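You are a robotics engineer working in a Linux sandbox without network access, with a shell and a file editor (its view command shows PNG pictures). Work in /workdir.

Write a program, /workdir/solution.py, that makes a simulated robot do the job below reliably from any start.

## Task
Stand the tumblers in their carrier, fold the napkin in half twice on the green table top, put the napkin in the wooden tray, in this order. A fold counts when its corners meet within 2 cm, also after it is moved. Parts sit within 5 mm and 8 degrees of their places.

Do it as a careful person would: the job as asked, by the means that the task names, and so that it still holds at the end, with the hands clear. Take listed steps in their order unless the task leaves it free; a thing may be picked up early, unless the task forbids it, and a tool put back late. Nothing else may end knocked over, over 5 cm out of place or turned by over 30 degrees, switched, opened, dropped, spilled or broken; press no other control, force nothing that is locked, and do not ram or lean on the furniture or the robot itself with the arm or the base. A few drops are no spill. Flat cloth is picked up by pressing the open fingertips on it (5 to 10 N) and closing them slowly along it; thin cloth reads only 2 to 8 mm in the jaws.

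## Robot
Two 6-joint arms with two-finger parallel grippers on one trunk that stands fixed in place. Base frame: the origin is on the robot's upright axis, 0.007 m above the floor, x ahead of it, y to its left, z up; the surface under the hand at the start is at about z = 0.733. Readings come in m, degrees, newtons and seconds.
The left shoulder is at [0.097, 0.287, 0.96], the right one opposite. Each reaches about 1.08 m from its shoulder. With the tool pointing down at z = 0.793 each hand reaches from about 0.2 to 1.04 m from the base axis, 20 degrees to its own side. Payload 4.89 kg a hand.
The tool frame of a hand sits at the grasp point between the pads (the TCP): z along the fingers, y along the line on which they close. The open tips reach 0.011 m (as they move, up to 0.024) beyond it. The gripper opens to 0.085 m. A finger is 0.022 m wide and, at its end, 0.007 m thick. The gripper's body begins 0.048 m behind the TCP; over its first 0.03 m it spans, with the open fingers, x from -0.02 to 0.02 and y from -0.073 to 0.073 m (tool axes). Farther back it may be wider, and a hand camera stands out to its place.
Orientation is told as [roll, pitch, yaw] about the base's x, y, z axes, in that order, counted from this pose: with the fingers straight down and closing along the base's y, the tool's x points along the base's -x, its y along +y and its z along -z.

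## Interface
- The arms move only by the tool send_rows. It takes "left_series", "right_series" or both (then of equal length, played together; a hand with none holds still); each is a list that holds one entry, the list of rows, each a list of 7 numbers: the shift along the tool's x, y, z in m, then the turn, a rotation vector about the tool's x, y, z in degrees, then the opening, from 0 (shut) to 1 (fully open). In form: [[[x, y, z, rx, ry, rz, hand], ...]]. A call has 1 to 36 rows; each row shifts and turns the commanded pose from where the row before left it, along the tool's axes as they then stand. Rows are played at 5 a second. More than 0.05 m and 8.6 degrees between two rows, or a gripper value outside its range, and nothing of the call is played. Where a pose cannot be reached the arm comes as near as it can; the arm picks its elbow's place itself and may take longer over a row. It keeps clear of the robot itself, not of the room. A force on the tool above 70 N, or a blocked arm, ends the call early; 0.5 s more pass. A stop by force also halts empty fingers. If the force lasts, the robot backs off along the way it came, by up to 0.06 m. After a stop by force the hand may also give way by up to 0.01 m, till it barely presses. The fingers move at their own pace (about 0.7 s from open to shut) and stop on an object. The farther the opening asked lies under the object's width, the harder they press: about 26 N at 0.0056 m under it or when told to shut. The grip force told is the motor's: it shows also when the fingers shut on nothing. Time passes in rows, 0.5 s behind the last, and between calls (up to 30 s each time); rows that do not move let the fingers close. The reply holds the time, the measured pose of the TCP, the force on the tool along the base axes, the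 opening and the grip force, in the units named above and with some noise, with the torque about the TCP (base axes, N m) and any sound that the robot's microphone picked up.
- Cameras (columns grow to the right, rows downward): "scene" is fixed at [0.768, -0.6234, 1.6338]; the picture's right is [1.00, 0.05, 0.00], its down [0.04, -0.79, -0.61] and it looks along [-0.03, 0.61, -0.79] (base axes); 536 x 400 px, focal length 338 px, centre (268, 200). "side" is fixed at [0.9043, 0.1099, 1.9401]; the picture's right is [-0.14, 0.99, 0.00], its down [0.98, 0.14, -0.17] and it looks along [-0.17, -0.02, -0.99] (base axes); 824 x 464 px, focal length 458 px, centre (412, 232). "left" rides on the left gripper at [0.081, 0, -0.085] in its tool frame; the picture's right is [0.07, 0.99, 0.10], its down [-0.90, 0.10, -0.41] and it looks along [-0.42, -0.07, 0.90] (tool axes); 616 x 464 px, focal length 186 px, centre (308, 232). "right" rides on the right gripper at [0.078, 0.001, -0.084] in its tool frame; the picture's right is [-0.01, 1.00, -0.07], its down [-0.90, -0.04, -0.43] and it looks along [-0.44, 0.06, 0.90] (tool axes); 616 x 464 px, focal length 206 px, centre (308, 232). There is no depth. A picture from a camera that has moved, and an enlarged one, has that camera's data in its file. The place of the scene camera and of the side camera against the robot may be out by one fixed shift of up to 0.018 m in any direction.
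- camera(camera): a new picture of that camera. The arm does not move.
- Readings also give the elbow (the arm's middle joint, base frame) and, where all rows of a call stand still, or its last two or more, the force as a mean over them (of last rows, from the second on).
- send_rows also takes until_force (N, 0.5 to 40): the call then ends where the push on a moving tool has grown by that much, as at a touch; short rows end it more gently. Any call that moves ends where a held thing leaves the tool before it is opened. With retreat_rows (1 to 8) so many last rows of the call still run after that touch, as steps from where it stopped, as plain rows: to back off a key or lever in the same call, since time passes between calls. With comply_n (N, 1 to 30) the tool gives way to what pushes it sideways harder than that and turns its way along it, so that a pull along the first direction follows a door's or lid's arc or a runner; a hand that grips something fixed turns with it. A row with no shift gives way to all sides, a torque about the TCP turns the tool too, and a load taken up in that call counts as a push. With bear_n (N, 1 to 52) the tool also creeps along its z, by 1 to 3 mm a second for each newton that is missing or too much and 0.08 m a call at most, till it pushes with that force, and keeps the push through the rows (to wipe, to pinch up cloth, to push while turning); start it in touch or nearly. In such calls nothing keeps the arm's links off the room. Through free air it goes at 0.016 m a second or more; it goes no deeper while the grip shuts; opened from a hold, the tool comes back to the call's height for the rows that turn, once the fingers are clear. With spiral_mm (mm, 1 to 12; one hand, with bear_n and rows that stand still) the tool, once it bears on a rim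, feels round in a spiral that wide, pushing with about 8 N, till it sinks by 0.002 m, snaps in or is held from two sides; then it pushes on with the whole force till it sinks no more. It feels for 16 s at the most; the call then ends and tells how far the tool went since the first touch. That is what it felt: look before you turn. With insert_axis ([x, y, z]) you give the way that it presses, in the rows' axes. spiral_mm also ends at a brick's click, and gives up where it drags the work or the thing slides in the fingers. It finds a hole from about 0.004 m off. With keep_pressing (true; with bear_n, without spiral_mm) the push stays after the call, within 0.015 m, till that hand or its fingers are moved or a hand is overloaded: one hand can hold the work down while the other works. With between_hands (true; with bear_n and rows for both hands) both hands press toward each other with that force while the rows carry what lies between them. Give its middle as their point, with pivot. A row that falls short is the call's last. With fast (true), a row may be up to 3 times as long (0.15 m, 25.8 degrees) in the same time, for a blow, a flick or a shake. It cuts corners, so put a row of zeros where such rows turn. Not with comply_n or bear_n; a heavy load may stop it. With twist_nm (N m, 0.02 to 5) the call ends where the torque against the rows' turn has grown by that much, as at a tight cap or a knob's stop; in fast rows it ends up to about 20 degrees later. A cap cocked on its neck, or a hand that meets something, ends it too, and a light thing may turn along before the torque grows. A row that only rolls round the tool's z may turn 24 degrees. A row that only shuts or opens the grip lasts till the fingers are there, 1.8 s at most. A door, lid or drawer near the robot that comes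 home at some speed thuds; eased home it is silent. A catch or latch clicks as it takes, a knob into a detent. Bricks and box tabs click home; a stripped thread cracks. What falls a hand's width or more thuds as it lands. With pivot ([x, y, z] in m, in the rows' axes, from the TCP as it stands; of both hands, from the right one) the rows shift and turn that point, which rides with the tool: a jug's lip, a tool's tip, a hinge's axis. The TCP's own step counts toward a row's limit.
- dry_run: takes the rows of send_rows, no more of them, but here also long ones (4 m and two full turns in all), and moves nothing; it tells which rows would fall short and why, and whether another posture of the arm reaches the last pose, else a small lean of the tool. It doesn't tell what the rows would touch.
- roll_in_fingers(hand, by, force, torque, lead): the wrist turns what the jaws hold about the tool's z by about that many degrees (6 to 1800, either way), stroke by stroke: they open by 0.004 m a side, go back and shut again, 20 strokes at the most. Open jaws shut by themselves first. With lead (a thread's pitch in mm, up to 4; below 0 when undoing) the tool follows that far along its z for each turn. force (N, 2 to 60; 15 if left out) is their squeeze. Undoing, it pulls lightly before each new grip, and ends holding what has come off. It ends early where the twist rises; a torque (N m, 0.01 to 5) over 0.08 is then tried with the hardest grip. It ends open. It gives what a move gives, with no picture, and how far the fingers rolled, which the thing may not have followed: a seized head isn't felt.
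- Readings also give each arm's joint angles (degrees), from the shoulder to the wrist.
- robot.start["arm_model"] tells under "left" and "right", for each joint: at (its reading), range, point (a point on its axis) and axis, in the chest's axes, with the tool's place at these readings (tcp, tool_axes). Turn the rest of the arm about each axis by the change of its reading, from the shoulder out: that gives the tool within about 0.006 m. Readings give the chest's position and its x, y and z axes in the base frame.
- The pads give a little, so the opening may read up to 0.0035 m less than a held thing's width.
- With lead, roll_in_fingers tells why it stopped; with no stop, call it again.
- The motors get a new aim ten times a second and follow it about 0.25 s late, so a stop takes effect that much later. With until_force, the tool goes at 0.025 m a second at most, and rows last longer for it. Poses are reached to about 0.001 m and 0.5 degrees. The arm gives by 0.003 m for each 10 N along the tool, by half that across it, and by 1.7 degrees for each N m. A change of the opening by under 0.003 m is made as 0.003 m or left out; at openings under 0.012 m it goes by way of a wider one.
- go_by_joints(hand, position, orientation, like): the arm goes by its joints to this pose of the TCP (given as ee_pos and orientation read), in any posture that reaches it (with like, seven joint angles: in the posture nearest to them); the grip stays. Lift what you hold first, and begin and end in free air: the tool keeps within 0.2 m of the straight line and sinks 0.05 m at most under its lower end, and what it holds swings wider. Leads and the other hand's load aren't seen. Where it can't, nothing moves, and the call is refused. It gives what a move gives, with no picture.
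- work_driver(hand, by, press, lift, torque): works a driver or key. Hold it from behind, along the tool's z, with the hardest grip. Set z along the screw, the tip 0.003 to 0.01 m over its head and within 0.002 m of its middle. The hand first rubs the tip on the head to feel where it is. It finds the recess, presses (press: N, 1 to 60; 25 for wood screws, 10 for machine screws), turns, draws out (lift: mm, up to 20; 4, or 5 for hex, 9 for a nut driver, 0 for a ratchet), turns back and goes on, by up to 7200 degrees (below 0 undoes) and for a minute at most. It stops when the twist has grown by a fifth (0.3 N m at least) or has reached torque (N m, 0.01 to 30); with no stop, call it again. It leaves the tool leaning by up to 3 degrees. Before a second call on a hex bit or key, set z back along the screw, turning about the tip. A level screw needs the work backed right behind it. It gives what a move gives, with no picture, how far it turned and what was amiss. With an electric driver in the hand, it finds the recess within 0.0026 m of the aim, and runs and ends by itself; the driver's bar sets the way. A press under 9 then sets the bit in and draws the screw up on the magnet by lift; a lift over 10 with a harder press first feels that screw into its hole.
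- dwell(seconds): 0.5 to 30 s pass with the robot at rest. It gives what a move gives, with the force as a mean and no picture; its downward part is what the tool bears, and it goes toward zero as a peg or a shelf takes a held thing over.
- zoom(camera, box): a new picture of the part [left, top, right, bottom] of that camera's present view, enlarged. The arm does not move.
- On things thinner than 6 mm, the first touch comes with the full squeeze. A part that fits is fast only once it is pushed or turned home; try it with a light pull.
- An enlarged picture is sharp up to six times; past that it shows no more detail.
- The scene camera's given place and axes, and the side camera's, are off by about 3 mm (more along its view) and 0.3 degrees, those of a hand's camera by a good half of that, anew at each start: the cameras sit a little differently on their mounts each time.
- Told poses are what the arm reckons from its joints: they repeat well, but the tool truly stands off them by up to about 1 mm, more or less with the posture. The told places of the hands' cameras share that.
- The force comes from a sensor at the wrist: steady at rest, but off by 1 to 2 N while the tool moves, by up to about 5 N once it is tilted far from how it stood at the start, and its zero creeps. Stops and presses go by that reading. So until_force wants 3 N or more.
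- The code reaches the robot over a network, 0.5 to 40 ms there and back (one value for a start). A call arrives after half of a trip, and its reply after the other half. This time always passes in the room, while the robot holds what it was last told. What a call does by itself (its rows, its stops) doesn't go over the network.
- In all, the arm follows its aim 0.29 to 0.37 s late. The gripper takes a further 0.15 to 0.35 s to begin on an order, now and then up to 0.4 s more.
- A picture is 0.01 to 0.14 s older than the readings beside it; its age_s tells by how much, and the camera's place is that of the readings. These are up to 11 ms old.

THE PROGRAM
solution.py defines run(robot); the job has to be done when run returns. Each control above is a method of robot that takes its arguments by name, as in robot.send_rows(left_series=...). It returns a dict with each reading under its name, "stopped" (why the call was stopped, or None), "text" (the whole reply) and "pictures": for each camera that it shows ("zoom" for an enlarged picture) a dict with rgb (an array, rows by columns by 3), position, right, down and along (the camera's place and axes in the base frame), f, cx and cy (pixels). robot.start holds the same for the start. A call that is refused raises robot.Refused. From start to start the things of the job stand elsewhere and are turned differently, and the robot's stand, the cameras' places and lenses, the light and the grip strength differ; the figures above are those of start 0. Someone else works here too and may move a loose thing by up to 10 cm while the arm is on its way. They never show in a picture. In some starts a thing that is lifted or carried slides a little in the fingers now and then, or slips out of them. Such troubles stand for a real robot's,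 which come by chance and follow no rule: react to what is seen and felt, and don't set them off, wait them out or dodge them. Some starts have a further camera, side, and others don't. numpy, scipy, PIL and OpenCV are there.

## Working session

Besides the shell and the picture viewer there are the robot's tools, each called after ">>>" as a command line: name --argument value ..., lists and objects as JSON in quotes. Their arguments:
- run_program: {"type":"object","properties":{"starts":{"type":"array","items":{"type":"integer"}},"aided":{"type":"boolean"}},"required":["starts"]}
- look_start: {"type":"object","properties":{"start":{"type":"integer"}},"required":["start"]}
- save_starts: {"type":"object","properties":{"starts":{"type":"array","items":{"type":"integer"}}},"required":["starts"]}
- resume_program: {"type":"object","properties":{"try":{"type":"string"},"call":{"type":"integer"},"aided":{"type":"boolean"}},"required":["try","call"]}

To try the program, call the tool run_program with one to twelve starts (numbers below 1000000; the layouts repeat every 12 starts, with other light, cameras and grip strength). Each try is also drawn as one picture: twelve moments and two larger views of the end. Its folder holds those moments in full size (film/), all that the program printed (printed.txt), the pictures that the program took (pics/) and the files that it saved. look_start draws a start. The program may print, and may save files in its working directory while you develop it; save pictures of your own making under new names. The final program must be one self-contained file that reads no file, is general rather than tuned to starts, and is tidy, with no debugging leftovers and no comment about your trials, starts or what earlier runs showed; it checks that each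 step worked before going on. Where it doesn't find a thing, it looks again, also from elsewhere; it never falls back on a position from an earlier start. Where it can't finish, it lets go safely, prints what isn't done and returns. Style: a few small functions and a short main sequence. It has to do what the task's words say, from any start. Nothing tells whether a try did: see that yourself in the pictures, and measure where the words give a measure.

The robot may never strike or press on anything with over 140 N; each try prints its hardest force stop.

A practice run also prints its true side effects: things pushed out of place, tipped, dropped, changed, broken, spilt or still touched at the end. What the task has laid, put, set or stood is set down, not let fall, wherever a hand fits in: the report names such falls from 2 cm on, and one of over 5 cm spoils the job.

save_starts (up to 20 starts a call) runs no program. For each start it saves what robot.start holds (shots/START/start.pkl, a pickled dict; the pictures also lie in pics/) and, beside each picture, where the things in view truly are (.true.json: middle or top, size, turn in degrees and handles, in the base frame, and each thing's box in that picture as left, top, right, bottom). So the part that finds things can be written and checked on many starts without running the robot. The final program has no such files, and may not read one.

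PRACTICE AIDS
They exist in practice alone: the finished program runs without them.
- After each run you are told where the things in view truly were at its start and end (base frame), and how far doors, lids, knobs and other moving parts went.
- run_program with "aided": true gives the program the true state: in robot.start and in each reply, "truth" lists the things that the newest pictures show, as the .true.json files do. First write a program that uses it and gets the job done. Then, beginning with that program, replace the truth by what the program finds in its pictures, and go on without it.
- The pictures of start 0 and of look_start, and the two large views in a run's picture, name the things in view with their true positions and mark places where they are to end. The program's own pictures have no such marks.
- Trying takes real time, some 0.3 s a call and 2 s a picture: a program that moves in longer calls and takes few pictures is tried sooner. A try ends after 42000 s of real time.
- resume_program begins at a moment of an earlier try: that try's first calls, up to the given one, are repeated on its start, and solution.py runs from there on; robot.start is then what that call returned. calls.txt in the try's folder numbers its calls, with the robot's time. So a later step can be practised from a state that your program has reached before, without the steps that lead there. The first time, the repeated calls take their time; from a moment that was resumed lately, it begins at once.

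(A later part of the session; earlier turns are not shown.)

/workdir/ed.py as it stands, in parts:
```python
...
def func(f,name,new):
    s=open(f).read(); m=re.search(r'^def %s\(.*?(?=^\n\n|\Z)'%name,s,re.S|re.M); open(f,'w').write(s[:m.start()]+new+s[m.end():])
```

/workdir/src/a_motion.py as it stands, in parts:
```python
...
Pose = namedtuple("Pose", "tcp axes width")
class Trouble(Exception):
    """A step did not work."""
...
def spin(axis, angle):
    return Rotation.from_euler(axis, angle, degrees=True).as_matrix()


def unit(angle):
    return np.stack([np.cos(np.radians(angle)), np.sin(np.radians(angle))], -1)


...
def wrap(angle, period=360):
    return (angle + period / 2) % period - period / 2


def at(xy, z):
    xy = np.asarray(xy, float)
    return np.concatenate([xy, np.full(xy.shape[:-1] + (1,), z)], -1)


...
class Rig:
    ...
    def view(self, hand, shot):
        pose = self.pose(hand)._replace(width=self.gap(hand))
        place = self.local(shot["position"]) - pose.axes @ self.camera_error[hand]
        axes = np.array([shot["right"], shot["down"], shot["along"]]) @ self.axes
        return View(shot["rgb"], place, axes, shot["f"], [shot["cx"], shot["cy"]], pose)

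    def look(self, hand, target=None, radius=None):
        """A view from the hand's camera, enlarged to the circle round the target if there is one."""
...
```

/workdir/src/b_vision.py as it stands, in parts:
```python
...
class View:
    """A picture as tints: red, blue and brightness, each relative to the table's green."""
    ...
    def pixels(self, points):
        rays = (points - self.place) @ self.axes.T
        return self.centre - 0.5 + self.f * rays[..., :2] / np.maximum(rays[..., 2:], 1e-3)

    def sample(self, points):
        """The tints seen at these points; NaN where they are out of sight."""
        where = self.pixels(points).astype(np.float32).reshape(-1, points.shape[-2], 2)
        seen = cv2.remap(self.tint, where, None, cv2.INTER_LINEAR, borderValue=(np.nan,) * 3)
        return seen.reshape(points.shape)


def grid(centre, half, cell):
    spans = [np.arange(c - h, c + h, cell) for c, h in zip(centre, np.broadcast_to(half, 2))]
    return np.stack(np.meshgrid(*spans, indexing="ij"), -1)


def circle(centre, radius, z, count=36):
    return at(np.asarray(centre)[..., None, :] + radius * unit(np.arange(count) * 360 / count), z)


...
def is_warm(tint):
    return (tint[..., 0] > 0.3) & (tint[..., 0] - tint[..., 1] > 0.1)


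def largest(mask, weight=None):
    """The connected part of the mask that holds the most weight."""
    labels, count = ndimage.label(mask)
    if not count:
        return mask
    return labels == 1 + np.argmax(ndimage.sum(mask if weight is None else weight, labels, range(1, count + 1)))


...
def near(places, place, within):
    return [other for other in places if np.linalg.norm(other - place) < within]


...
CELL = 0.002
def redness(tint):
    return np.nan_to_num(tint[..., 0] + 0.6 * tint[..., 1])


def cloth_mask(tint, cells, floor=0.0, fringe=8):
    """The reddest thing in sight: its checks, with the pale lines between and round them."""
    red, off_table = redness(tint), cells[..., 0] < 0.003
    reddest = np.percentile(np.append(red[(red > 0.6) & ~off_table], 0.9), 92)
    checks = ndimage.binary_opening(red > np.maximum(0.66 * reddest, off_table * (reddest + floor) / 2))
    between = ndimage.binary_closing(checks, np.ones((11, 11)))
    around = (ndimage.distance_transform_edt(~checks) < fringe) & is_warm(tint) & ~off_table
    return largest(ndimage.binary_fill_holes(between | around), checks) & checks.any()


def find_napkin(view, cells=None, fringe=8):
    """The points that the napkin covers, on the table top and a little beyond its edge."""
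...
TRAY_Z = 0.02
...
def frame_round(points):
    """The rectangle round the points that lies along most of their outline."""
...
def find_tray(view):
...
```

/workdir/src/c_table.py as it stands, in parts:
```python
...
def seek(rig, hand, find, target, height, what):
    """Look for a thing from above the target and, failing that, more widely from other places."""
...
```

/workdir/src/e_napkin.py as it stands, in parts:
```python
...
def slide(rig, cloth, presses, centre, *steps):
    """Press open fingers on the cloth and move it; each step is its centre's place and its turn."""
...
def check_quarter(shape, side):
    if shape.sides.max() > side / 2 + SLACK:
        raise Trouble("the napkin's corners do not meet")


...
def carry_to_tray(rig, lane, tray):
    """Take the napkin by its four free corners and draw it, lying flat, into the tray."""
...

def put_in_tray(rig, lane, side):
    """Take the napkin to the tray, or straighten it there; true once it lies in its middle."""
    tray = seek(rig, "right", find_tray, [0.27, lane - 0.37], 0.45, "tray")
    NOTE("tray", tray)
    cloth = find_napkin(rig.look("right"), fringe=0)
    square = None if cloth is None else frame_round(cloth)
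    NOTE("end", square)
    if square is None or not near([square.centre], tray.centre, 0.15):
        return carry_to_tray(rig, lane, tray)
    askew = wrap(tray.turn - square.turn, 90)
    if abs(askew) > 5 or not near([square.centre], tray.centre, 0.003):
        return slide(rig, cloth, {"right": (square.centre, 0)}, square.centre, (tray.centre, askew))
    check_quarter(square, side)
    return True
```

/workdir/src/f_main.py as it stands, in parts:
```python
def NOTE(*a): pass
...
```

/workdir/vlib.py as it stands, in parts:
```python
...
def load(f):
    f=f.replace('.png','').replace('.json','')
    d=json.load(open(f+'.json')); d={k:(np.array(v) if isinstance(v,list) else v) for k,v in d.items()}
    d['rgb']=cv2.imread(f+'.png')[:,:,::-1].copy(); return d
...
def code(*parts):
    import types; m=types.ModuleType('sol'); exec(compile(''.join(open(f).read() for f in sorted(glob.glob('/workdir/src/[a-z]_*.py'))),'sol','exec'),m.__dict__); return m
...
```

>>> run_program --starts '[212,213,214,215,216,217,218,219,220,221,222,223]'

```text
start 212: the program ran to its end; ended at 366 s after 256 calls; force stops 0; side effects: none; picture: runs/022_start212/film.png
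truly, at the start (base frame, m): tumbler carrier middle [0.942, 0.376, 0.793], turned 86.0 degrees; steel tea tumbler middle [0.692, 0.306, 0.77], turned -13.0 degrees; steel tea tumbler middle [0.774, 0.495, 0.77], turned -135.0 degrees; steel tea tumbler middle [0.652, 0.426, 0.77], turned 81.0 degrees; steel tea tumbler middle [0.77, 0.232, 0.77], turned -125.0 degrees; steel tea tumbler middle [0.777, 0.334, 0.77], turned 173.0 degrees; steel tea tumbler middle [0.783, 0.413, 0.77], turned -83.0 degrees; napkin middle [0.883, 0.004, 0.737], its own corners [[0.692, 0.165, 0.737], [0.718, -0.186, 0.737], [1.075, -0.159, 0.737], [1.047, 0.193, 0.737]], 100% lying open; green table top top [1.003, 0.013, 0.736], turned -86.0 degrees; tea tray top [0.904, -0.365, 0.741], turned -116.0 degrees
truly, at the end (base frame, m): tumbler carrier middle [0.941, 0.376, 0.793], turned 86.0 degrees; steel tea tumbler middle [0.888, 0.411, 0.774], turned -17.0 degrees; steel tea tumbler middle [0.945, 0.44, 0.774], turned 171.0 degrees; steel tea tumbler middle [0.883, 0.349, 0.774], turned 39.0 degrees; steel tea tumbler middle [0.936, 0.313, 0.774], turned -88.0 degrees; steel tea tumbler middle [0.993, 0.34, 0.774], turned -64.0 degrees; steel tea tumbler middle [0.997, 0.404, 0.774], turned -125.0 degrees; napkin middle [0.905, -0.368, 0.743], its own corners [[0.94, -0.472, 0.747], [0.941, -0.474, 0.744], [0.942, -0.474, 0.742], [0.942, -0.468, 0.749]], 26% lying open; green table top top [1.003, 0.013, 0.736], turned -86.0 degrees; tea tray top [0.904, -0.365, 0.741], turned -116.0 degrees

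start 213: the program ran to its end; ended at 364 s after 245 calls; force stops 0; side effects: none; picture: runs/022_start213/film.png
truly, at the start (base frame, m): tumbler carrier middle [0.967, 0.445, 0.803], turned -25.0 degrees; steel tea tumbler middle [0.643, 0.311, 0.781], turned 165.0 degrees; steel tea tumbler middle [0.606, 0.411, 0.781], turned 111.0 degrees; steel tea tumbler middle [0.602, 0.532, 0.781], turned -131.0 degrees; steel tea tumbler middle [0.785, 0.324, 0.781], turned -82.0 degrees; steel tea tumbler middle [0.666, 0.569, 0.781], turned -8.0 degrees; steel tea tumbler middle [0.778, 0.464, 0.781], turned -12.0 degrees; napkin middle [0.815, 0.099, 0.749], its own corners [[0.639, 0.258, 0.747], [0.666, -0.094, 0.747], [0.797, -0.003, 0.747], [0.995, 0.277, 0.76]], 82% lying open; green table top top [0.95, 0.106, 0.746], turned -86.0 degrees; tea tray top [0.809, -0.239, 0.751], turned -85.0 degrees; wooden tray middle [0.809, -0.239, 0.757], turned -85.0 degrees
truly, at the end (base frame, m): tumbler carrier middle [0.962, 0.449, 0.803], turned -25.0 degrees; steel tea tumbler middle [0.967, 0.388, 0.784], turned -159.0 degrees; steel tea tumbler middle [0.911, 0.414, 0.784], turned 111.0 degrees; steel tea tumbler middle [0.904, 0.476, 0.784], turned -46.0 degrees; steel tea tumbler middle [1.012, 0.486, 0.784], turned -46.0 degrees; steel tea tumbler middle [0.955, 0.511, 0.784], turned -33.0 degrees; steel tea tumbler middle [1.017, 0.424, 0.784], turned -6.0 degrees; napkin middle [0.809, -0.241, 0.756], its own corners [[0.896, -0.309, 0.759], [0.901, -0.315, 0.758], [0.901, -0.315, 0.752], [0.892, -0.314, 0.76]], 26% lying open; green table top top [0.95, 0.106, 0.746], turned -86.0 degrees; tea tray top [0.809, -0.239,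 0.751], turned -85.0 degrees; wooden tray middle [0.809, -0.239, 0.757], turned -85.0 degrees

start 214: the program ran to its end; ended at 368 s after 236 calls; force stops 0; side effects: none; picture: runs/022_start214/film.png
truly, at the start (base frame, m): tumbler carrier middle [0.922, 0.419, 0.803], turned 23.0 degrees; steel tea tumbler middle [0.868, 0.616, 0.78], turned -176.0 degrees; steel tea tumbler middle [0.675, 0.301, 0.78], turned 136.0 degrees; steel tea tumbler middle [0.681, 0.52, 0.78], turned -131.0 degrees; steel tea tumbler middle [0.764, 0.302, 0.78], turned -71.0 degrees; steel tea tumbler middle [0.758, 0.436, 0.78], turned -102.0 degrees; steel tea tumbler middle [0.692, 0.375, 0.78], turned 75.0 degrees; napkin middle [0.874, 0.071, 0.747], its own corners [[0.686, 0.236, 0.746], [0.706, -0.116, 0.746], [1.063, -0.095, 0.746], [1.042, 0.257, 0.746]], 99% lying open; green table top top [0.971, 0.083, 0.746], turned -89.0 degrees; tea tray top [0.877, -0.323, 0.751], turned -117.0 degrees
truly, at the end (base frame, m): tumbler carrier middle [0.922, 0.419, 0.803], turned 23.0 degrees; steel tea tumbler middle [0.981, 0.445, 0.784], turned -176.0 degrees; steel tea tumbler middle [0.865, 0.393, 0.784], turned 88.0 degrees; steel tea tumbler middle [0.872, 0.458, 0.784], turned -129.0 degrees; steel tea tumbler middle [0.931, 0.482, 0.784], turned -119.0 degrees; steel tea tumbler middle [0.973, 0.381, 0.784], turned 12.0 degrees; steel tea tumbler middle [0.913, 0.356, 0.784], turned 81.0 degrees; napkin middle [0.877, -0.324, 0.753], its own corners [[0.913, -0.436, 0.753], [0.911, -0.438, 0.752], [0.912, -0.437, 0.751], [0.91, -0.436, 0.756]], 26% lying open; green table top top [0.971, 0.083, 0.746], turned -89.0 degrees; tea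 tray top [0.877, -0.323, 0.751], turned -117.0 degrees

start 215: the program ran to its end; ended at 375 s after 253 calls; force stops 0; side effects: none; picture: runs/022_start215/film.png
truly, at the start (base frame, m): tumbler carrier middle [0.898, 0.373, 0.797], turned 117.0 degrees; steel tea tumbler middle [0.604, 0.285, 0.774], turned -103.0 degrees; steel tea tumbler middle [0.612, 0.395, 0.774], turned -90.0 degrees; steel tea tumbler middle [0.599, 0.562, 0.774], turned -41.0 degrees; steel tea tumbler middle [0.708, 0.284, 0.774], turned -93.0 degrees; steel tea tumbler middle [0.752, 0.415, 0.774], turned -116.0 degrees; steel tea tumbler middle [0.75, 0.54, 0.774], turned -15.0 degrees; napkin middle [0.806, 0.069, 0.738], its own corners [[0.608, 0.222, 0.738], [0.65, -0.128, 0.738], [1.005, -0.085, 0.738], [0.962, 0.265, 0.738]], 100% lying open; green table top top [0.925, 0.084, 0.737], turned -83.0 degrees; tea tray top [0.854, -0.327, 0.742], turned -100.0 degrees
truly, at the end (base frame, m): tumbler carrier middle [0.893, 0.372, 0.797], turned 117.0 degrees; steel tea tumbler middle [0.856, 0.315, 0.778], turned -97.0 degrees; steel tea tumbler middle [0.861, 0.432, 0.778], turned -109.0 degrees; steel tea tumbler middle [0.825, 0.376, 0.778], turned 18.0 degrees; steel tea tumbler middle [0.922, 0.314, 0.778], turned -33.0 degrees; steel tea tumbler middle [0.958, 0.37, 0.778], turned 4.0 degrees; steel tea tumbler middle [0.928, 0.428, 0.778], turned -93.0 degrees; napkin middle [0.853, -0.331, 0.745], its own corners [[0.916, -0.421, 0.745], [0.922, -0.425, 0.743], [0.923, -0.424, 0.743], [0.911, -0.423, 0.747]], 26% lying open; green table top top [0.925, 0.084, 0.737], turned -83.0 degrees; tea tray top [0.854, -0.327, 0.742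], turned -100.0 degrees; wooden tray middle [0.854, -0.327, 0.748], turned -100.0 degrees
Looking again, because the tumbler is no longer where it was.

start 216: the program ran to its end; ended at 370 s after 251 calls; force stops 0; side effects: none; picture: runs/022_start216/film.png
truly, at the start (base frame, m): tumbler carrier middle [0.947, 0.45, 0.79], turned -45.0 degrees; steel tea tumbler middle [0.661, 0.309, 0.767], turned -81.0 degrees; steel tea tumbler middle [0.639, 0.391, 0.767], turned -85.0 degrees; steel tea tumbler middle [0.693, 0.63, 0.767], turned -56.0 degrees; steel tea tumbler middle [0.759, 0.311, 0.767], turned -90.0 degrees; steel tea tumbler middle [0.645, 0.513, 0.767], turned -174.0 degrees; steel tea tumbler middle [0.777, 0.533, 0.767], turned -83.0 degrees; napkin middle [0.823, 0.071, 0.734], its own corners [[0.645, 0.248, 0.733], [0.644, -0.105, 0.733], [1.001, -0.106, 0.733], [1.002, 0.247, 0.733]], 100% lying open; green table top top [0.938, 0.091, 0.733], turned -90.0 degrees; tea tray top [0.808, -0.298, 0.738], turned -103.0 degrees; wooden tray middle [0.808, -0.298, 0.744], turned -103.0 degrees
truly, at the end (base frame, m): tumbler carrier middle [0.949, 0.448, 0.79], turned -45.0 degrees; steel tea tumbler middle [0.933, 0.388, 0.771], turned -55.0 degrees; steel tea tumbler middle [0.889, 0.433, 0.771], turned -2.0 degrees; steel tea tumbler middle [0.966, 0.508, 0.771], turned -103.0 degrees; steel tea tumbler middle [0.995, 0.405, 0.771], turned -47.0 degrees; steel tea tumbler middle [0.905, 0.492, 0.771], turned -174.0 degrees; steel tea tumbler middle [1.012, 0.464, 0.771], turned -101.0 degrees; napkin middle [0.808, -0.299, 0.74], its own corners [[0.87, -0.397, 0.74], [0.871, -0.4, 0.739], [0.871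, -0.4, 0.738], [0.867, -0.397, 0.743]], 26% lying open; green table top top [0.938, 0.091, 0.733], turned -90.0 degrees; tea tray top [0.808, -0.298, 0.738], turned -103.0 degrees; wooden tray middle [0.808, -0.298, 0.744], turned -103.0 degrees
Looking again, because the tumbler is no longer where it was.

start 217: the program ran to its end; ended at 387 s after 245 calls; force stops 0; side effects: none; picture: runs/022_start217/film.png
truly, at the start (base frame, m): tumbler carrier middle [0.914, 0.455, 0.805], turned -90.0 degrees; steel tea tumbler middle [0.657, 0.364, 0.783], turned -159.0 degrees; steel tea tumbler middle [0.599, 0.458, 0.783], turned 98.0 degrees; steel tea tumbler middle [0.778, 0.408, 0.783], turned 81.0 degrees; steel tea tumbler middle [0.811, 0.652, 0.783], turned 14.0 degrees; steel tea tumbler middle [0.664, 0.607, 0.783], turned -93.0 degrees; steel tea tumbler middle [0.691, 0.534, 0.783], turned -154.0 degrees; napkin middle [0.855, 0.113, 0.749], its own corners [[0.662, 0.272, 0.749], [0.693, -0.079, 0.749], [1.049, -0.047, 0.749], [1.017, 0.304, 0.749]], 100% lying open; green table top top [0.961, 0.136, 0.748], turned -84.0 degrees; tea tray top [0.843, -0.249, 0.753], turned -88.0 degrees; wooden tray middle [0.843, -0.249, 0.759], turned -88.0 degrees
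truly, at the end (base frame, m): tumbler carrier middle [0.911, 0.454, 0.805], turned -89.0 degrees; steel tea tumbler middle [0.911, 0.392, 0.787], turned -122.0 degrees; steel tea tumbler middle [0.855, 0.421, 0.787], turned 14.0 degrees; steel tea tumbler middle [0.964, 0.486, 0.787], turned -38.0 degrees; steel tea tumbler middle [0.965, 0.424, 0.787], turned 128.0 degrees; steel tea tumbler middle [0.855, 0.486, 0.787], turned -94.0 degrees; steel tea tumbler middle [0.91, 0.516, 0.787], turned -177.0 degrees; napkin middle [0.842, -0.252, 0.755], its own corners [[0.764, -0.336, 0.756], [0.762, -0.337, 0.755], [0.761, -0.341, 0.754], [0.762, -0.332, 0.759]], 26% lying open; green table top top [0.961, 0.136, 0.748], turned -84.0 degrees; tea tray top [0.843, -0.249, 0.753], turned -88.0 degrees

start 218: the program ran to its end; ended at 453 s after 295 calls; force stops 0; side effects: none; picture: runs/022_start218/film.png
truly, at the start (base frame, m): tumbler carrier middle [0.897, 0.402, 0.806], turned 96.0 degrees; steel tea tumbler middle [0.632, 0.297, 0.782], turned 51.0 degrees; steel tea tumbler middle [0.633, 0.41, 0.782], turned -87.0 degrees; steel tea tumbler middle [0.596, 0.617, 0.782], turned -85.0 degrees; steel tea tumbler middle [0.712, 0.308, 0.782], turned 178.0 degrees; steel tea tumbler middle [0.717, 0.458, 0.782], turned -83.0 degrees; steel tea tumbler middle [0.707, 0.575, 0.782], turned 101.0 degrees; napkin middle [0.817, 0.068, 0.747], its own corners [[0.622, 0.226, 0.747], [0.655, -0.125, 0.747], [1.011, -0.091, 0.747], [0.978, 0.26, 0.747]], 100% lying open; green table top top [0.944, 0.088, 0.746], turned -85.0 degrees; tea tray top [0.897, -0.291, 0.751], turned -57.0 degrees
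truly, at the end (base frame, m): tumbler carrier middle [0.896, 0.403, 0.806], turned 96.0 degrees; steel tea tumbler middle [0.902, 0.339, 0.786], turned 91.0 degrees; steel tea tumbler middle [0.834, 0.431, 0.786], turned 78.0 degrees; steel tea tumbler middle [0.841, 0.364, 0.786], turned -85.0 degrees; steel tea tumbler middle [0.955, 0.378, 0.786], turned -67.0 degrees; steel tea tumbler middle [0.948, 0.443, 0.786], turned 175.0 degrees; steel tea tumbler middle [0.888, 0.469, 0.786], turned 60.0 degrees; napkin middle [0.896, -0.294, 0.753], its own corners [[0.87, -0.408, 0.753], [0.875, -0.411, 0.753], [0.873, -0.412, 0.751], [0.867, -0.406, 0.757]], 26% lying open; green table top top [0.944, 0.088, 0.746], turned -85.0 degrees; tea tray top [0.897, -0.291, 0.751], turned -57.0 degrees
Looking again, because stopped in row 6 (left hand): the held thing left the tool; the commanded pose is now the measured one.
Looking again, because the tumbler is no longer where it was.
Looking again, because stopped in row 8 (left hand): the held thing left the tool; the commanded pose is now the measured one.

start 219: the program ran to its end; ended at 630 s after 474 calls; force stops 0; side effects: none; picture: runs/022_start219/film.png
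truly, at the start (base frame, m): tumbler carrier middle [0.892, 0.333, 0.792], turned -178.0 degrees; steel tea tumbler middle [0.654, 0.296, 0.77], turned 33.0 degrees; steel tea tumbler middle [0.694, 0.414, 0.77], turned -177.0 degrees; steel tea tumbler middle [0.617, 0.432, 0.77], turned -35.0 degrees; steel tea tumbler middle [0.721, 0.251, 0.77], turned -113.0 degrees; steel tea tumbler middle [0.736, 0.344, 0.77], turned -83.0 degrees; steel tea tumbler middle [0.818, 0.57, 0.77], turned 51.0 degrees; napkin middle [0.802, 0.025, 0.739], its own corners [[0.624, 0.186, 0.736], [0.647, -0.171, 0.739], [0.9, 0.051, 0.738], [0.981, 0.191, 0.736]], 83% lying open; green table top top [0.925, 0.015, 0.736], turned -89.0 degrees; tea tray top [0.859, -0.317, 0.741], turned -82.0 degrees
truly, at the end (base frame, m): tumbler carrier middle [0.891, 0.333, 0.792], turned -178.0 degrees; steel tea tumbler middle [0.86, 0.277, 0.774], turned 46.0 degrees; steel tea tumbler middle [0.857, 0.385, 0.774], turned 157.0 degrees; steel tea tumbler middle [0.827, 0.33, 0.774], turned 31.0 degrees; steel tea tumbler middle [0.922, 0.28, 0.774], turned -41.0 degrees; steel tea tumbler middle [0.952, 0.335, 0.774], turned -29.0 degrees; steel tea tumbler middle [0.919, 0.386, 0.774], turned -21.0 degrees; napkin middle [0.855, -0.32, 0.744], its own corners [[0.781, -0.41, 0.744], [0.784, -0.417, 0.743], [0.783, -0.415, 0.742], [0.779, -0.406, 0.747]], 26% lying open; green table top top [0.925, 0.015, 0.736], turned -89.0 degrees; tea tray top [0.859, -0.317, 0.741], turned -82.0 degrees; wooden tray middle [0.859, -0.317, 0.747], turned -82.0 degrees
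Looking again, because the tumbler is no longer where it was.
Looking again, because the tumbler slipped from the fingers.
Looking again, because the napkin's corners do not meet.
Not done, because repeated tries did not help: the napkin in the tray.

start 220: the program ran to its end; ended at 348 s after 233 calls; force stops 0; side effects: none; picture: runs/022_start220/film.png
truly, at the start (base frame, m): tumbler carrier middle [0.889, 0.51, 0.793], turned -154.0 degrees; steel tea tumbler middle [0.633, 0.362, 0.771], turned 144.0 degrees; steel tea tumbler middle [0.612, 0.457, 0.771], turned -107.0 degrees; steel tea tumbler middle [0.6, 0.536, 0.771], turned -78.0 degrees; steel tea tumbler middle [0.736, 0.363, 0.771], turned -72.0 degrees; steel tea tumbler middle [0.691, 0.477, 0.771], turned 61.0 degrees; steel tea tumbler middle [0.727, 0.593, 0.771], turned -2.0 degrees; napkin middle [0.88, 0.134, 0.737], its own corners [[0.688, 0.294, 0.737], [0.717, -0.057, 0.737], [1.073, -0.026, 0.737], [1.043, 0.325, 0.737]], 100% lying open; green table top top [0.941, 0.15, 0.736], turned -86.0 degrees; tea tray top [0.815, -0.229, 0.741], turned -120.0 degrees; wooden tray middle [0.815, -0.229, 0.746], turned -120.0 degrees
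truly, at the end (base frame, m): tumbler carrier middle [0.886, 0.509, 0.793], turned -154.0 degrees; steel tea tumbler middle [0.88, 0.446, 0.775], turned 180.0 degrees; steel tea tumbler middle [0.828, 0.481, 0.775], turned -155.0 degrees; steel tea tumbler middle [0.832, 0.545, 0.775], turned -48.0 degrees; steel tea tumbler middle [0.937, 0.473, 0.775], turned -132.0 degrees; steel tea tumbler middle [0.889, 0.571, 0.775], turned 13.0 degrees; steel tea tumbler middle [0.941, 0.536, 0.775], turned -116.0 degrees; napkin middle [0.819, -0.23, 0.743], its own corners [[0.85, -0.341, 0.743], [0.848, -0.343, 0.742], [0.849, -0.344, 0.741], [0.846, -0.342, 0.745]], 26% lying open; green table top top [0.941, 0.15, 0.736], turned -86.0 degrees; tea tray top [0.815, -0.229, 0.741], turned -120.0 degrees; wooden tray middle [0.815, -0.229, 0.746], turned -120.0 degrees

start 221: the program ran to its end; ended at 369 s after 243 calls; force stops 0; side effects: none; picture: runs/022_start221/film.png
truly, at the start (base frame, m): tumbler carrier middle [0.938, 0.169, 0.794], turned -67.0 degrees; steel tea tumbler middle [0.669, 0.13, 0.772], turned 163.0 degrees; steel tea tumbler middle [0.693, 0.472, 0.772], turned 13.0 degrees; steel tea tumbler middle [0.697, 0.291, 0.772], turned -92.0 degrees; steel tea tumbler middle [0.91, 0.381, 0.772], turned -127.0 degrees; steel tea tumbler middle [0.766, 0.174, 0.772], turned -95.0 degrees; steel tea tumbler middle [0.814, 0.369, 0.772], turned -83.0 degrees; napkin middle [0.791, -0.124, 0.741], its own corners [[0.645, 0.073, 0.739], [0.604, -0.278, 0.739], [0.959, -0.311, 0.746], [0.845, 0.016, 0.742]], 86% lying open; green table top top [0.921, -0.137, 0.738], turned -97.0 degrees; tea tray top [0.837, -0.527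, 0.743], turned -74.0 degrees
truly, at the end (base frame, m): tumbler carrier middle [0.938, 0.169, 0.794], turned -67.0 degrees; steel tea tumbler middle [0.962, 0.112, 0.776], turned -155.0 degrees; steel tea tumbler middle [0.875, 0.177, 0.776], turned 14.0 degrees; steel tea tumbler middle [0.9, 0.119, 0.776], turned -85.0 degrees; steel tea tumbler middle [0.975, 0.217, 0.776], turned 180.0 degrees; steel tea tumbler middle [1.0, 0.16, 0.776], turned -119.0 degrees; steel tea tumbler middle [0.913, 0.226, 0.776], turned -95.0 degrees; napkin middle [0.836, -0.53, 0.747], its own corners [[0.784, -0.634, 0.746], [0.779, -0.633, 0.746], [0.78, -0.634, 0.744], [0.78, -0.63, 0.748]], 26% lying open; green table top top [0.921, -0.137, 0.738], turned -97.0 degrees; tea tray top [0.837, -0.527, 0.743], turned -74.0 degrees; wooden tray middle [0.837, -0.527, 0.749], turned -74.0 degrees
Looking again, because the tumbler is not between the fingers.

start 222: the program ran to its end; ended at 382 s after 245 calls; force stops 0; side effects: none; picture: runs/022_start222/film.png
truly, at the start (base frame, m): tumbler carrier middle [0.96, 0.389, 0.8], turned -152.0 degrees; steel tea tumbler middle [0.759, 0.203, 0.775], turned -69.0 degrees; steel tea tumbler middle [0.623, 0.185, 0.775], turned -136.0 degrees; steel tea tumbler middle [0.599, 0.406, 0.775], turned 142.0 degrees; steel tea tumbler middle [0.609, 0.304, 0.775], turned -80.0 degrees; steel tea tumbler middle [0.741, 0.301, 0.775], turned -28.0 degrees; steel tea tumbler middle [0.707, 0.477, 0.775], turned -39.0 degrees; napkin middle [0.836, -0.034, 0.737], its own corners [[0.642, 0.124, 0.737], [0.674, -0.226, 0.737], [1.03, -0.194, 0.737], [0.997, 0.157, 0.737]], 99% lying open; green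 table top top [0.935, -0.022, 0.736], turned -87.0 degrees; tea tray top [0.842, -0.39, 0.741], turned -90.0 degrees
truly, at the end (base frame, m): tumbler carrier middle [0.96, 0.389, 0.8], turned -152.0 degrees; steel tea tumbler middle [0.963, 0.459, 0.779], turned -111.0 degrees; steel tea tumbler middle [0.897, 0.354, 0.779], turned 176.0 degrees; steel tea tumbler middle [0.9, 0.426, 0.779], turned 142.0 degrees; steel tea tumbler middle [0.956, 0.318, 0.779], turned -49.0 degrees; steel tea tumbler middle [1.019, 0.351, 0.779], turned 92.0 degrees; steel tea tumbler middle [1.023, 0.421, 0.779], turned -49.0 degrees; napkin middle [0.841, -0.392, 0.745], its own corners [[0.924, -0.464, 0.744], [0.926, -0.475, 0.743], [0.927, -0.476, 0.741], [0.917, -0.472, 0.746]], 26% lying open; green table top top [0.935, -0.022, 0.736], turned -87.0 degrees; tea tray top [0.842, -0.39, 0.741], turned -90.0 degrees; wooden tray middle [0.842, -0.39, 0.747], turned -90.0 degrees

start 223: the program ran to its end; ended at 396 s after 255 calls; force stops 0; side effects: none; picture: runs/022_start223/film.png
truly, at the start (base frame, m): tumbler carrier middle [0.942, 0.331, 0.792], turned 148.0 degrees; steel tea tumbler middle [0.672, 0.128, 0.768], turned -131.0 degrees; steel tea tumbler middle [0.719, 0.492, 0.768], turned 36.0 degrees; steel tea tumbler middle [0.669, 0.22, 0.768], turned -150.0 degrees; steel tea tumbler middle [0.791, 0.148, 0.768], turned -135.0 degrees; steel tea tumbler middle [0.737, 0.361, 0.768], turned 99.0 degrees; steel tea tumbler middle [0.926, 0.158, 0.768], turned 81.0 degrees; napkin middle [0.855, -0.132, 0.732], its own corners [[0.686, 0.052, 0.732], [0.668, -0.299, 0.732], [1.025, -0.317, 0.732], [1.042, 0.036, 0.732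]], 99% lying open; green table top top [0.953, -0.121, 0.731], turned -93.0 degrees; tea tray top [0.878, -0.514, 0.736], turned -53.0 degrees
truly, at the end (base frame, m): tumbler carrier middle [0.943, 0.332, 0.792], turned 148.0 degrees; steel tea tumbler middle [0.886, 0.369, 0.772], turned -90.0 degrees; steel tea tumbler middle [0.946, 0.4, 0.772], turned 11.0 degrees; steel tea tumbler middle [0.882, 0.3, 0.772], turned -132.0 degrees; steel tea tumbler middle [0.939, 0.264, 0.772], turned -97.0 degrees; steel tea tumbler middle [1.003, 0.364, 0.772], turned -20.0 degrees; steel tea tumbler middle [1.001, 0.296, 0.772], turned 98.0 degrees; napkin middle [0.879, -0.513, 0.739], its own corners [[0.86, -0.628, 0.739], [0.864, -0.631, 0.738], [0.863, -0.633, 0.737], [0.859, -0.626, 0.742]], 26% lying open; green table top top [0.953, -0.121, 0.731], turned -93.0 degrees; tea tray top [0.878, -0.514, 0.736], turned -53.0 degrees
Looking again, because stopped in row 5 (left hand): the held thing left the tool; the commanded pose is now the measured one.
```

```bash
cd /workdir && cp -r src src_022 && cat > pv.py <<'E'
from vlib import *
def pview(S,f,top,yaw):
    p=load(f); A=S.spin('z',yaw+90); o=np.array(top)-A[:,0]*0.36
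    M=np.array([[0,1,0],[-.9,0,-.43],[-.43,0,.9]]); ax=np.array([p['right'],p['down'],p['along']])@A; T=ax.T@M; place=(p['position']-o)@A
    return S.View(p['rgb'],place,ax,p['f'],[p['cx'],p['cy']],S.Pose(place-T@S.CAMERA,T,0.085)),p['rgb']
E
python3 - <<'E'
from pv import *
S=code(); F=sorted(glob.glob('runs/022_start219/pics/*.png')); F=[f for f in F if int(f.split('/')[-1][:3])>255]
ims=[]
for a,b in zip(F,F[1:]):
    if 'zoom' in a and int(b.split('/')[-1][:3])==int(a.split('/')[-1][:3])+1:
        Z,zi=pview(S,a,[0.925,0.015,0.736],-89); W,wi=pview(S,b,[0.925,0.015,0.736],-89)
        t=S.find_tray(Z); P=S.find_napkin(W,fringe=0); q=S.frame_round(P); Q=S.find_napkin(Z,fringe=0); z=S.frame_round(Q) if Q is not None else q
        print(a[-12:-9],t.centre,t.turn,t.sides,'|',((q.centre-t.centre)*1e3).round(),q.turn,q.sides,'|',((z.centre-t.centre)*1e3).round(),z.turn,z.sides)
        if len(ims)<4 and abs(q.centre-t.centre).max()<.1:
            for V,im,p in ((W,wi,P),(Z,zi,Q)):
                im=im[:,:,::-1].copy(); u=V.pixels(S.at(p,0.003)); c=u.mean(0).astype(int); r=int(np.ptp(u[:,0])*.75)
                im=cv2.resize(im,None,fx=4,fy=4); cv2.polylines(im,[cv2.convexHull((u*4+2).astype(np.int32))],True,(255,255,0))
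                ims.append(cv2.resize(im[4*(c[1]-r):4*(c[1]+r),4*(c[0]-r):4*(c[0]+r)],(360,360)))
cv2.imwrite('v/a.png',np.hstack(ims))
E
```

```text
262 [ 0.2855 -0.3307] 6.5 [0.2606 0.2614] | [-149.  350.] 43.75 [0.1771 0.1913] | [-106.  302.] 43.5 [0.1739 0.063 ]
288 [ 0.2858 -0.3305] 6.5 [0.2608 0.2612] | [-11.   9.] 5.5 [0.2041 0.2032] | [1. 1.] 8.0 [0.1793 0.1808]
298 [ 0.286  -0.3307] 6.5 [0.2609 0.2611] | [11. -8.] 16.25 [0.2042 0.1997] | [14. -8.] 9.5 [0.1796 0.1808]
309 [ 0.2856 -0.3305] 6.5 [0.2609 0.2612] | [ 7. 12.] 7.75 [0.2221 0.2029] | [21.  5.] 5.75 [0.1795 0.1818]
319 [ 0.2857 -0.3306] 6.5 [0.2607 0.2612] | [17. -2.] 3.5 [0.1912 0.2286] | [16. -8.] 5.5 [0.1803 0.1807]
330 [ 0.2858 -0.3303] 6.5 [0.2608 0.2611] | [-13.  -7.] 6.5 [0.2027 0.2057] | [ -2. -13.] 7.25 [0.1796 0.1826]
340 [ 0.2857 -0.3305] 6.5 [0.261  0.2611] | [-4. -7.] 3.75 [0.2034 0.1928] | [ 7. -6.] 4.5 [0.179  0.1809]
351 [ 0.2855 -0.3306] 6.5 [0.2606 0.261 ] | [0. 9.] 6.0 [0.2044 0.2111] | [13. -1.] 7.0 [0.1794 0.1816]
361 [ 0.2856 -0.3304] 6.5 [0.2608 0.2612] | [17. -8.] 19.25 [0.2319 0.2107] | [ 16. -10.] 7.5 [0.1794 0.182 ]
371 [ 0.2856 -0.3304] 6.5 [0.2608 0.2614] | [-9.  7.] -5.25 [0.1993 0.2043] | [-4. -2.] -5.25 [0.1793 0.1807]
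382 [ 0.286  -0.3305] 6.5 [0.261 0.261] | [7. 1.] 7.25 [0.2104 0.2022] | [17. -6.] 8.75 [0.1794 0.1817]
392 [ 0.2855 -0.3309] 6.5 [0.2609 0.261 ] | [ 1. -5.] 8.5 [0.2079 0.19  ] | [10. -5.] 8.5 [0.1799 0.1826]
403 [ 0.2856 -0.3307] 6.5 [0.2605 0.261 ] | [-5.  5.] 4.0 [0.2199 0.2089] | [13. -3.] 6.0 [0.1795 0.1816]
413 [ 0.2858 -0.3305] 6.5 [0.2609 0.2612] | [ 0. -3.] 16.25 [0.204  0.2168] | [  2. -11.] 7.75 [0.1791 0.1816]
423 [ 0.2856 -0.3307] 6.5 [0.2606 0.261 ] | [-13. -20.] -1.0 [0.2115 0.2194] | [-0. -8.] -1.0 [0.1784 0.1815]
434 [ 0.2855 -0.3307] 6.5 [0.2606 0.261 ] | [13. 23.] 6.25 [0.1857 0.2058] | [13. 14.] 5.75 [0.1798 0.1811]
444 [ 0.2858 -0.3307] 6.5 [0.2608 0.2611] | [-12.  -8.] 8.5 [0.2171 0.1933] | [-0. -9.] 6.0 [0.1791 0.1815]
454 [ 0.2857 -0.3304] 6.5 [0.2607 0.261 ] | [1. 7.] 5.0 [0.204 0.202] | [12. -1.] 5.0 [0.1791 0.1814]
461 [ 0.2859 -0.3306] 6.5 [0.2609 0.2611] | [12. 11.] 4.5 [0.1865 0.2112] | [12. -2.] 5.0 [0.1789 0.1817]
471 [ 0.2857 -0.3307] 6.5 [0.2608 0.2612] | [-20.  -4.] 6.5 [0.2134 0.2086] | [ -5. -12.] 7.25 [0.1794 0.1812]
481 [ 0.2856 -0.3305] 6.5 [0.2608 0.261 ] | [16. -9.] 6.75 [0.1836 0.2243] | [15. -9.] 6.75 [0.1793 0.1813]
492 [ 0.2861 -0.3309] 6.5 [0.2608 0.2612] | [-10.  -0.] 6.0 [0.2053 0.1918] | [-0. -1.] 5.5 [0.1797 0.1819]
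502 [ 0.2855 -0.3306] 6.5 [0.2606 0.261 ] | [-5. 11.] 7.75 [0.2144 0.2108] | [11. -0.] 7.0 [0.1791 0.182 ]
512 [ 0.2857 -0.3306] 6.5 [0.2608 0.2614] | [16. -9.] 6.5 [0.1841 0.1904] | [ 15. -11.] 6.0 [0.1798 0.1812]
```

View /workdir/v/a.png

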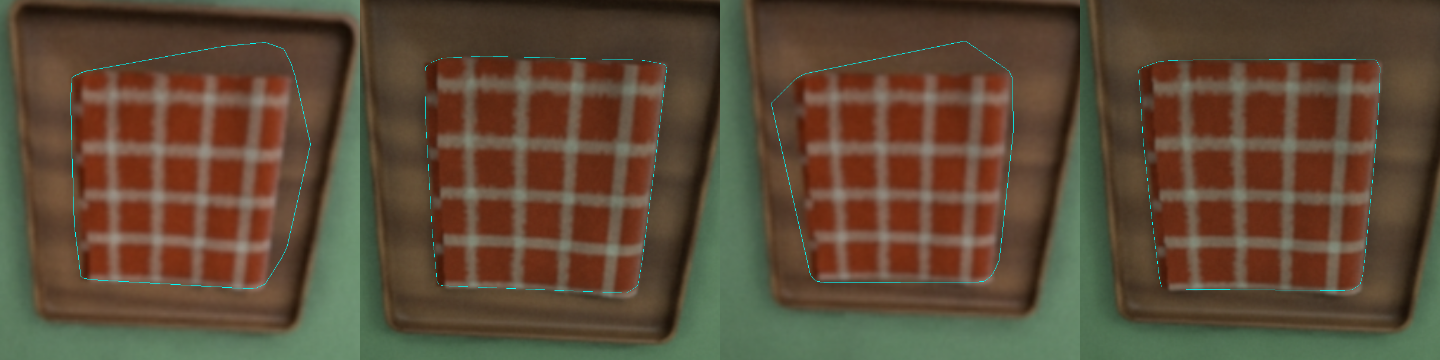

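```bash
cd /workdir && diff -rq src src_022; cat > intray.py <<'E'
# last tray views of every finished run -> (name, zoom View, wide View)
from pv import *
import re,os
TOP={0:([0.938,0.091,0.733],-90),1:([0.961,0.136,0.748],-84),2:([0.944,0.088,0.746],-85),3:([0.925,0.015,0.736],-89),4:([0.941,0.15,0.736],-86),5:([0.92,-0.137,0.738],-97),6:([0.935,-0.022,0.736],-87),7:([0.953,-0.121,0.731],-93),8:([1.003,0.013,0.736],-86),9:([0.95,0.106,0.746],-86),10:([0.971,0.083,0.746],-89),11:([0.925,0.084,0.737],-83)}
def last_views(S,pats=('runs/019*','runs/02*')):
    for d in sorted(sum((glob.glob(p) for p in pats),[])):
        s=int(d.split('start')[1])
        if s in (198,203): continue
        F=sorted(glob.glob(d+'/pics/*.png')); z=[f for f in F if 'zoom' in f][-1]
        yield s,pview(S,z,*TOP[s%12]),pview(S,F[-1],*TOP[s%12])
E
python3 - <<'E'
from intray import *
S=code()
for s,(Z,_),(W,_) in last_views(S):
    t=S.find_tray(Z); cells=S.grid(t.centre,0.19,0.002); loc=abs((cells-t.centre)@S.unit(t.turn+np.array([0,90])).T).max(-1)
    o=[]
    for V in (Z,W):
        r=S.redness(V.sample(S.at(cells,0.008))); wood=r[(loc>0.103)&(loc<t.sides.min()/2-0.005)]; nap=r[loc<0.08]
        q=S.frame_round(S.find_napkin(V,fringe=0))
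        o.append('wood %.2f %.2f %.2f nap %.2f %.2f %.2f  %s'%(*np.percentile(wood,[50,90,99]),*np.percentile(nap,[5,50,92]),(q.sides*1e3).round().astype(int)))
    print(s,*o,sep=' | ')
E
```

```text
180 | wood 0.42 0.46 0.49 nap 0.47 0.93 1.14  [179 181] | wood 0.47 0.51 0.53 nap 0.54 0.99 1.25  [178 180]
181 | wood 0.52 0.56 0.61 nap 0.55 1.02 1.30  [178 181] | wood 0.46 0.49 0.54 nap 0.48 0.81 1.12  [176 179]
182 | wood 0.40 0.45 0.49 nap 0.68 1.31 1.79  [180 180] | wood 0.48 0.53 0.58 nap 0.76 1.37 1.99  [179 179]
183 | wood 0.40 0.44 0.45 nap 0.57 0.98 1.27  [183 186] | wood 0.41 0.44 0.45 nap 0.55 0.92 1.26  [183 185]
184 | wood 0.29 0.35 0.38 nap 0.59 1.20 1.58  [178 176] | wood 0.38 0.42 0.45 nap 0.64 1.21 1.78  [176 175]
185 | wood 0.35 0.38 0.41 nap 0.52 0.92 1.26  [182 180] | wood 0.39 0.43 0.45 nap 0.54 0.88 1.29  [174 178]
187 | wood 0.46 0.50 0.53 nap 0.54 0.95 1.20  [183 181] | wood 0.49 0.53 0.56 nap 0.63 1.00 1.28  [182 182]
189 | wood 0.49 0.55 0.61 nap 0.50 0.98 1.20  [174 186] | wood 0.62 0.73 0.80 nap 0.63 1.21 1.58  [174 186]
194 | wood 0.44 0.47 0.49 nap 0.60 1.15 1.59  [178 176] | wood 0.40 0.43 0.46 nap 0.59 1.01 1.48  [177 175]
195 | wood 0.54 0.57 0.59 nap 0.60 1.03 1.23  [178 179] | wood 0.48 0.51 0.53 nap 0.56 0.88 1.06  [179 181]
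197 | wood 0.45 0.49 0.52 nap 0.58 1.11 1.41  [176 176] | wood 0.46 0.50 0.53 nap 0.59 1.05 1.41  [176 175]
200 | wood 0.28 0.33 0.36 nap 0.57 1.08 1.41  [175 177] | wood 0.29 0.34 0.36 nap 0.56 0.96 1.37  [174 176]
201 | wood 0.42 0.46 0.50 nap 0.58 1.06 1.32  [177 164] | wood 0.37 0.40 0.42 nap 0.52 0.85 1.11  [178 164]
202 | wood 0.45 0.49 0.51 nap 0.61 1.26 1.65  [175 177] | wood 0.49 0.52 0.54 nap 0.63 1.20 1.68  [174 177]
204 | wood 0.58 0.63 0.74 nap 0.65 1.32 1.66  [177 177] | wood 0.58 0.63 0.71 nap 0.66 1.23 1.64  [176 176]
205 | wood 0.62 0.66 0.73 nap 0.56 1.06 1.26  [179 177] | wood 0.52 0.56 0.61 nap 0.49 0.85 1.00  [181 179]
206 | wood 0.61 0.63 0.65 nap 0.65 1.23 1.59  [174 177] | wood 0.61 0.64 0.66 nap 0.71 1.17 1.61  [174 176]
207 | wood 0.53 0.56 0.61 nap 0.63 1.30 1.80  [176 175] | wood 0.51 0.54 0.60 nap 0.62 1.17 1.72  [174 174]
208 | wood 0.46 0.50 0.52 nap 0.56 0.94 1.11  [182 181] | wood 0.44 0.49 0.51 nap 0.56 0.88 1.06  [182 181]
209 | wood 0.35 0.39 0.41 nap 0.57 1.07 1.35  [174 178] | wood 0.39 0.42 0.43 nap 0.60 1.03 1.39  [174 178]
210 | wood 0.58 0.61 0.67 nap 0.58 1.10 1.29  [174 173] | wood 0.58 0.62 0.65 nap 0.62 1.06 1.21  [175 176]
211 | wood 0.43 0.48 0.51 nap 0.68 1.23 1.51  [179 178] | wood 0.43 0.46 0.48 nap 0.64 1.07 1.42  [179 179]
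212 | wood 0.54 0.59 0.61 nap 0.69 1.32 1.60  [176 178] | wood 0.55 0.58 0.60 nap 0.65 1.18 1.58  [175 178]
213 | wood 0.51 0.60 0.71 nap 0.56 1.06 1.30  [177 180] | wood 0.54 0.59 0.64 nap 0.63 1.06 1.33  [178 180]
214 | wood 0.37 0.41 0.43 nap 0.47 0.86 1.01  [178 178] | wood 0.44 0.47 0.50 nap 0.54 0.94 1.21  [177 177]
215 | wood 0.45 0.49 0.51 nap 0.56 1.08 1.32  [174 179] | wood 0.42 0.45 0.47 nap 0.50 0.92 1.20  [174 179]
216 | wood 0.49 0.55 0.64 nap 0.66 1.39 1.78  [174 175] | wood 0.43 0.47 0.54 nap 0.60 1.17 1.53  [175 175]
217 | wood 0.43 0.46 0.47 nap 0.61 1.32 1.69  [173 176] | wood 0.42 0.45 0.46 nap 0.58 1.17 1.56  [173 175]
218 | wood 0.32 0.38 0.42 nap 0.55 1.05 1.25  [177 176] | wood 0.32 0.36 0.39 nap 0.55 0.97 1.20  [176 176]
219 | wood 0.54 0.57 0.59 nap 0.48 0.75 0.94  [180 181] | wood 0.49 0.55 0.59 nap 0.00 0.67 0.87  [187 232]
220 | wood 0.52 0.56 0.59 nap 0.54 0.93 1.12  [183 180] | wood 0.51 0.55 0.59 nap 0.52 0.85 1.12  [184 180]
221 | wood 0.26 0.31 0.34 nap 0.60 1.17 1.62  [177 175] | wood 0.31 0.34 0.37 nap 0.62 1.08 1.63  [176 174]
222 | wood 0.47 0.50 0.52 nap 0.63 1.28 1.66  [178 180] | wood 0.47 0.50 0.52 nap 0.65 1.19 1.64  [176 178]
223 | wood 0.49 0.54 0.58 nap 0.62 1.04 1.20  [179 178] | wood 0.50 0.54 0.56 nap 0.61 0.98 1.26  [178 178]
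```

```bash
cd /workdir && python3 - <<'E'
from ed import *
B,N='src/b_vision.py','src/e_napkin.py'
func(B,'cloth_mask','''def cloth_mask(tint, cells, ground=0.0, fringe=8):
    """The reddest thing in sight, on a ground of this redness: its checks, with the pale lines round them."""
    red, on_table = redness(tint), cells[..., 0] > 0.003
    reddest = np.percentile(np.append(red[(red > 0.6) & on_table], 0.9), 92)
    checks = ndimage.binary_opening(red > np.maximum(0.66 * reddest, (reddest + ground) / 2))
    between = ndimage.binary_closing(checks, np.ones((11, 11)))
    around = (ndimage.distance_transform_edt(~checks) < fringe) & is_warm(tint) & on_table
    return largest(ndimage.binary_fill_holes(between | around), checks) & checks.any()
''')
func(B,'find_napkin','''def find_napkin(view, cells=None, tray=None):
    """The points that the napkin covers, on the table top, a little beyond its edge or in the tray."""
    if cells is None:
        cells = grid([0.26, view.place[1]], [0.34, 0.7], CELL)
    floor = np.percentile(redness(view.sample(at(grid([-0.045, view.place[1]], [0.02, 0.3], 0.005), 0))), 70)
    wood = np.median(redness(view.sample(circle(tray.centre, 0.46 * tray.sides.min(), TRAY_Z)))) if tray else 0
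    ground = np.where(cells[..., 0] > 0.003, wood, floor)
    cloth = cloth_mask(view.sample(at(cells, 0.003)), cells, ground, 0 if tray else 8)
    return cells[cloth] if cloth.sum() > 150 else None
''')
func(N,'put_in_tray','''def put_in_tray(rig, lane, side):
    """Take the napkin to the tray, or straighten it there; true once it lies in its middle."""
    for within in (0.003, 0.004, 0.005):
        tray = seek(rig, "right", find_tray, [0.27, lane - 0.37], 0.45, "tray")
        NOTE("tray", tray)
        cloth = find_napkin(rig.look("right"), tray=tray)
        if cloth is None or not near([cloth.mean(0)], tray.centre, 0.15):
            return carry_to_tray(rig, lane, tray)
        square = frame_round(cloth)
        NOTE("end", square)
        askew = wrap(tray.turn - square.turn, 90)
        if abs(askew) < 5 and near([square.centre], tray.centre, within):
            check_quarter(square, side)
            return True
        slide(rig, cloth, {"right": (square.centre, 0)}, square.centre, (tray.centre, askew))
    raise Trouble("the napkin is not in the tray's middle")
''')
E
python3 - <<'E'
from intray import *
S=code()
TRUE={204:(1,-2),205:(1,-3),206:(1,-3),207:(-4,-1),208:(2,-3),209:(1,-4),210:(2,-2),211:(-1,-1),212:(1,-3),213:(0,-2),214:(0,-1),215:(-1,-4),216:(0,-1),217:(-1,-3),218:(-1,-3),220:(4,-1),221:(-1,-3),222:(-1,-2),223:(1,1)}
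for s,(Z,_),(W,_) in last_views(S):
    if s==219: continue
    t=S.find_tray(Z); q=S.frame_round(S.find_napkin(W,tray=t))
    print(s,((q.centre-t.centre)*1e3).round(),TRUE.get(s,''),round(S.wrap(q.turn-t.turn,90)),(q.sides*1e3).round().astype(int),end=' ; ')
print()
F=sorted(glob.glob('runs/022_start219/pics/*.png')); F=[f for f in F if int(f.split('/')[-1][:3])>255]
for a,b in zip(F,F[1:]):
    if 'zoom' in a and int(b.split('/')[-1][:3])==int(a.split('/')[-1][:3])+1:
        Z,zi=pview(S,a,*TOP[3]); W,wi=pview(S,b,*TOP[3])
        t=S.find_tray(Z); q=S.frame_round(S.find_napkin(W,tray=t)); z=S.frame_round(S.find_napkin(Z,tray=t))
        print(((q.centre-z.centre)*1e3).round(),q.turn-z.turn,(q.sides*1e3).round().astype(int),end=' ; ')
E
```

```text
180 [ 1. -1.]  2 [177 180] ; 181 [ 1. -1.]  1 [176 178] ; 182 [ 0. -2.]  0 [179 179] ; 183 [4. 1.]  -2 [183 185] ; 184 [2. 0.]  -1 [176 175] ; 185 [-1. -2.]  0 [174 178] ; 187 [2. 1.]  1 [182 181] ; 189 [ 2. -2.]  1 [174 184] ; 194 [ 1. -1.]  0 [177 175] ; 195 [ 1. -1.]  0 [176 179] ; 197 [ 5. -0.]  0 [176 175] ; 200 [ 0. -2.]  0 [174 176] ; 201 [ 0. -1.]  0 [178 164] ; 202 [ 1. -3.]  1 [174 177] ; 204 [-0.  0.] (1, -2) 0 [176 176] ; 205 [-1. -2.] (1, -3) 0 [178 176] ; 206 [ 2. -0.] (1, -3) 0 [173 175] ; 207 [-1.  0.] (-4, -1) 0 [174 174] ; 208 [0. 0.] (2, -3) 0 [180 181] ; 209 [ 2. -1.] (1, -4) -1 [174 178] ; 210 [ 0. -3.] (2, -2) 1 [174 173] ; 211 [-1. -2.] (-1, -1) 0 [179 179] ; 212 [ 1. -1.] (1, -3) 0 [175 177] ; 213 [0. 1.] (0, -2) 1 [177 180] ; 214 [0. 2.] (0, -1) -1 [177 177] ; 215 [-1. -2.] (-1, -4) 1 [174 179] ; 216 [-1.  1.] (0, -1) 1 [175 175] ; 217 [ 1. -1.] (-1, -3) 0 [173 175] ; 218 [1. 0.] (-1, -3) 0 [176 176] ; 220 [2. 2.] (4, -1) 0 [181 177] ; 221 [ 1. -0.] (-1, -3) 0 [176 174] ; 222 [ 1. -2.] (-1, -2) 1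 [176 178] ; 223 [1. 1.] (1, 1) 0 [178 177] ; 
[-44.  48.] -87.5 [180 178] ; [0. 0.] 0.0 [178 177] ; [-1. -0.] 0.0 [176 178] ; [0. 0.] 0.25 [177 178] ; [-1.  1.] -0.5 [175 177] ; [-0.  1.] 0.0 [177 178] ; [-0.  0.] -0.25 [175 179] ; [-0.  1.] -0.25 [176 178] ; [0. 0.] 0.0 [176 178] ; [-0.  0.] 0.0 [176 178] ; [-0.  1.] -0.25 [177 178] ; [-0.  1.] -0.25 [178 178] ; [-1.  0.] -0.5 [177 179] ; [-1.  1.] 0.25 [176 178] ; [-1.  0.] -0.25 [176 179] ; [-0.  1.] -0.5 [177 178] ; [0. 0.] -0.5 [177 179] ; [0. 1.] -0.25 [175 178] ; [-0.  0.] 0.0 [176 178] ; [-0.  0.] 0.0 [177 178] ; [-0.  1.] -0.25 [176 179] ; [-1.  0.] -0.25 [177 178] ; [-0.  0.] -0.25 [176 178] ; [0. 0.] -0.5 [176 178] ; 
```

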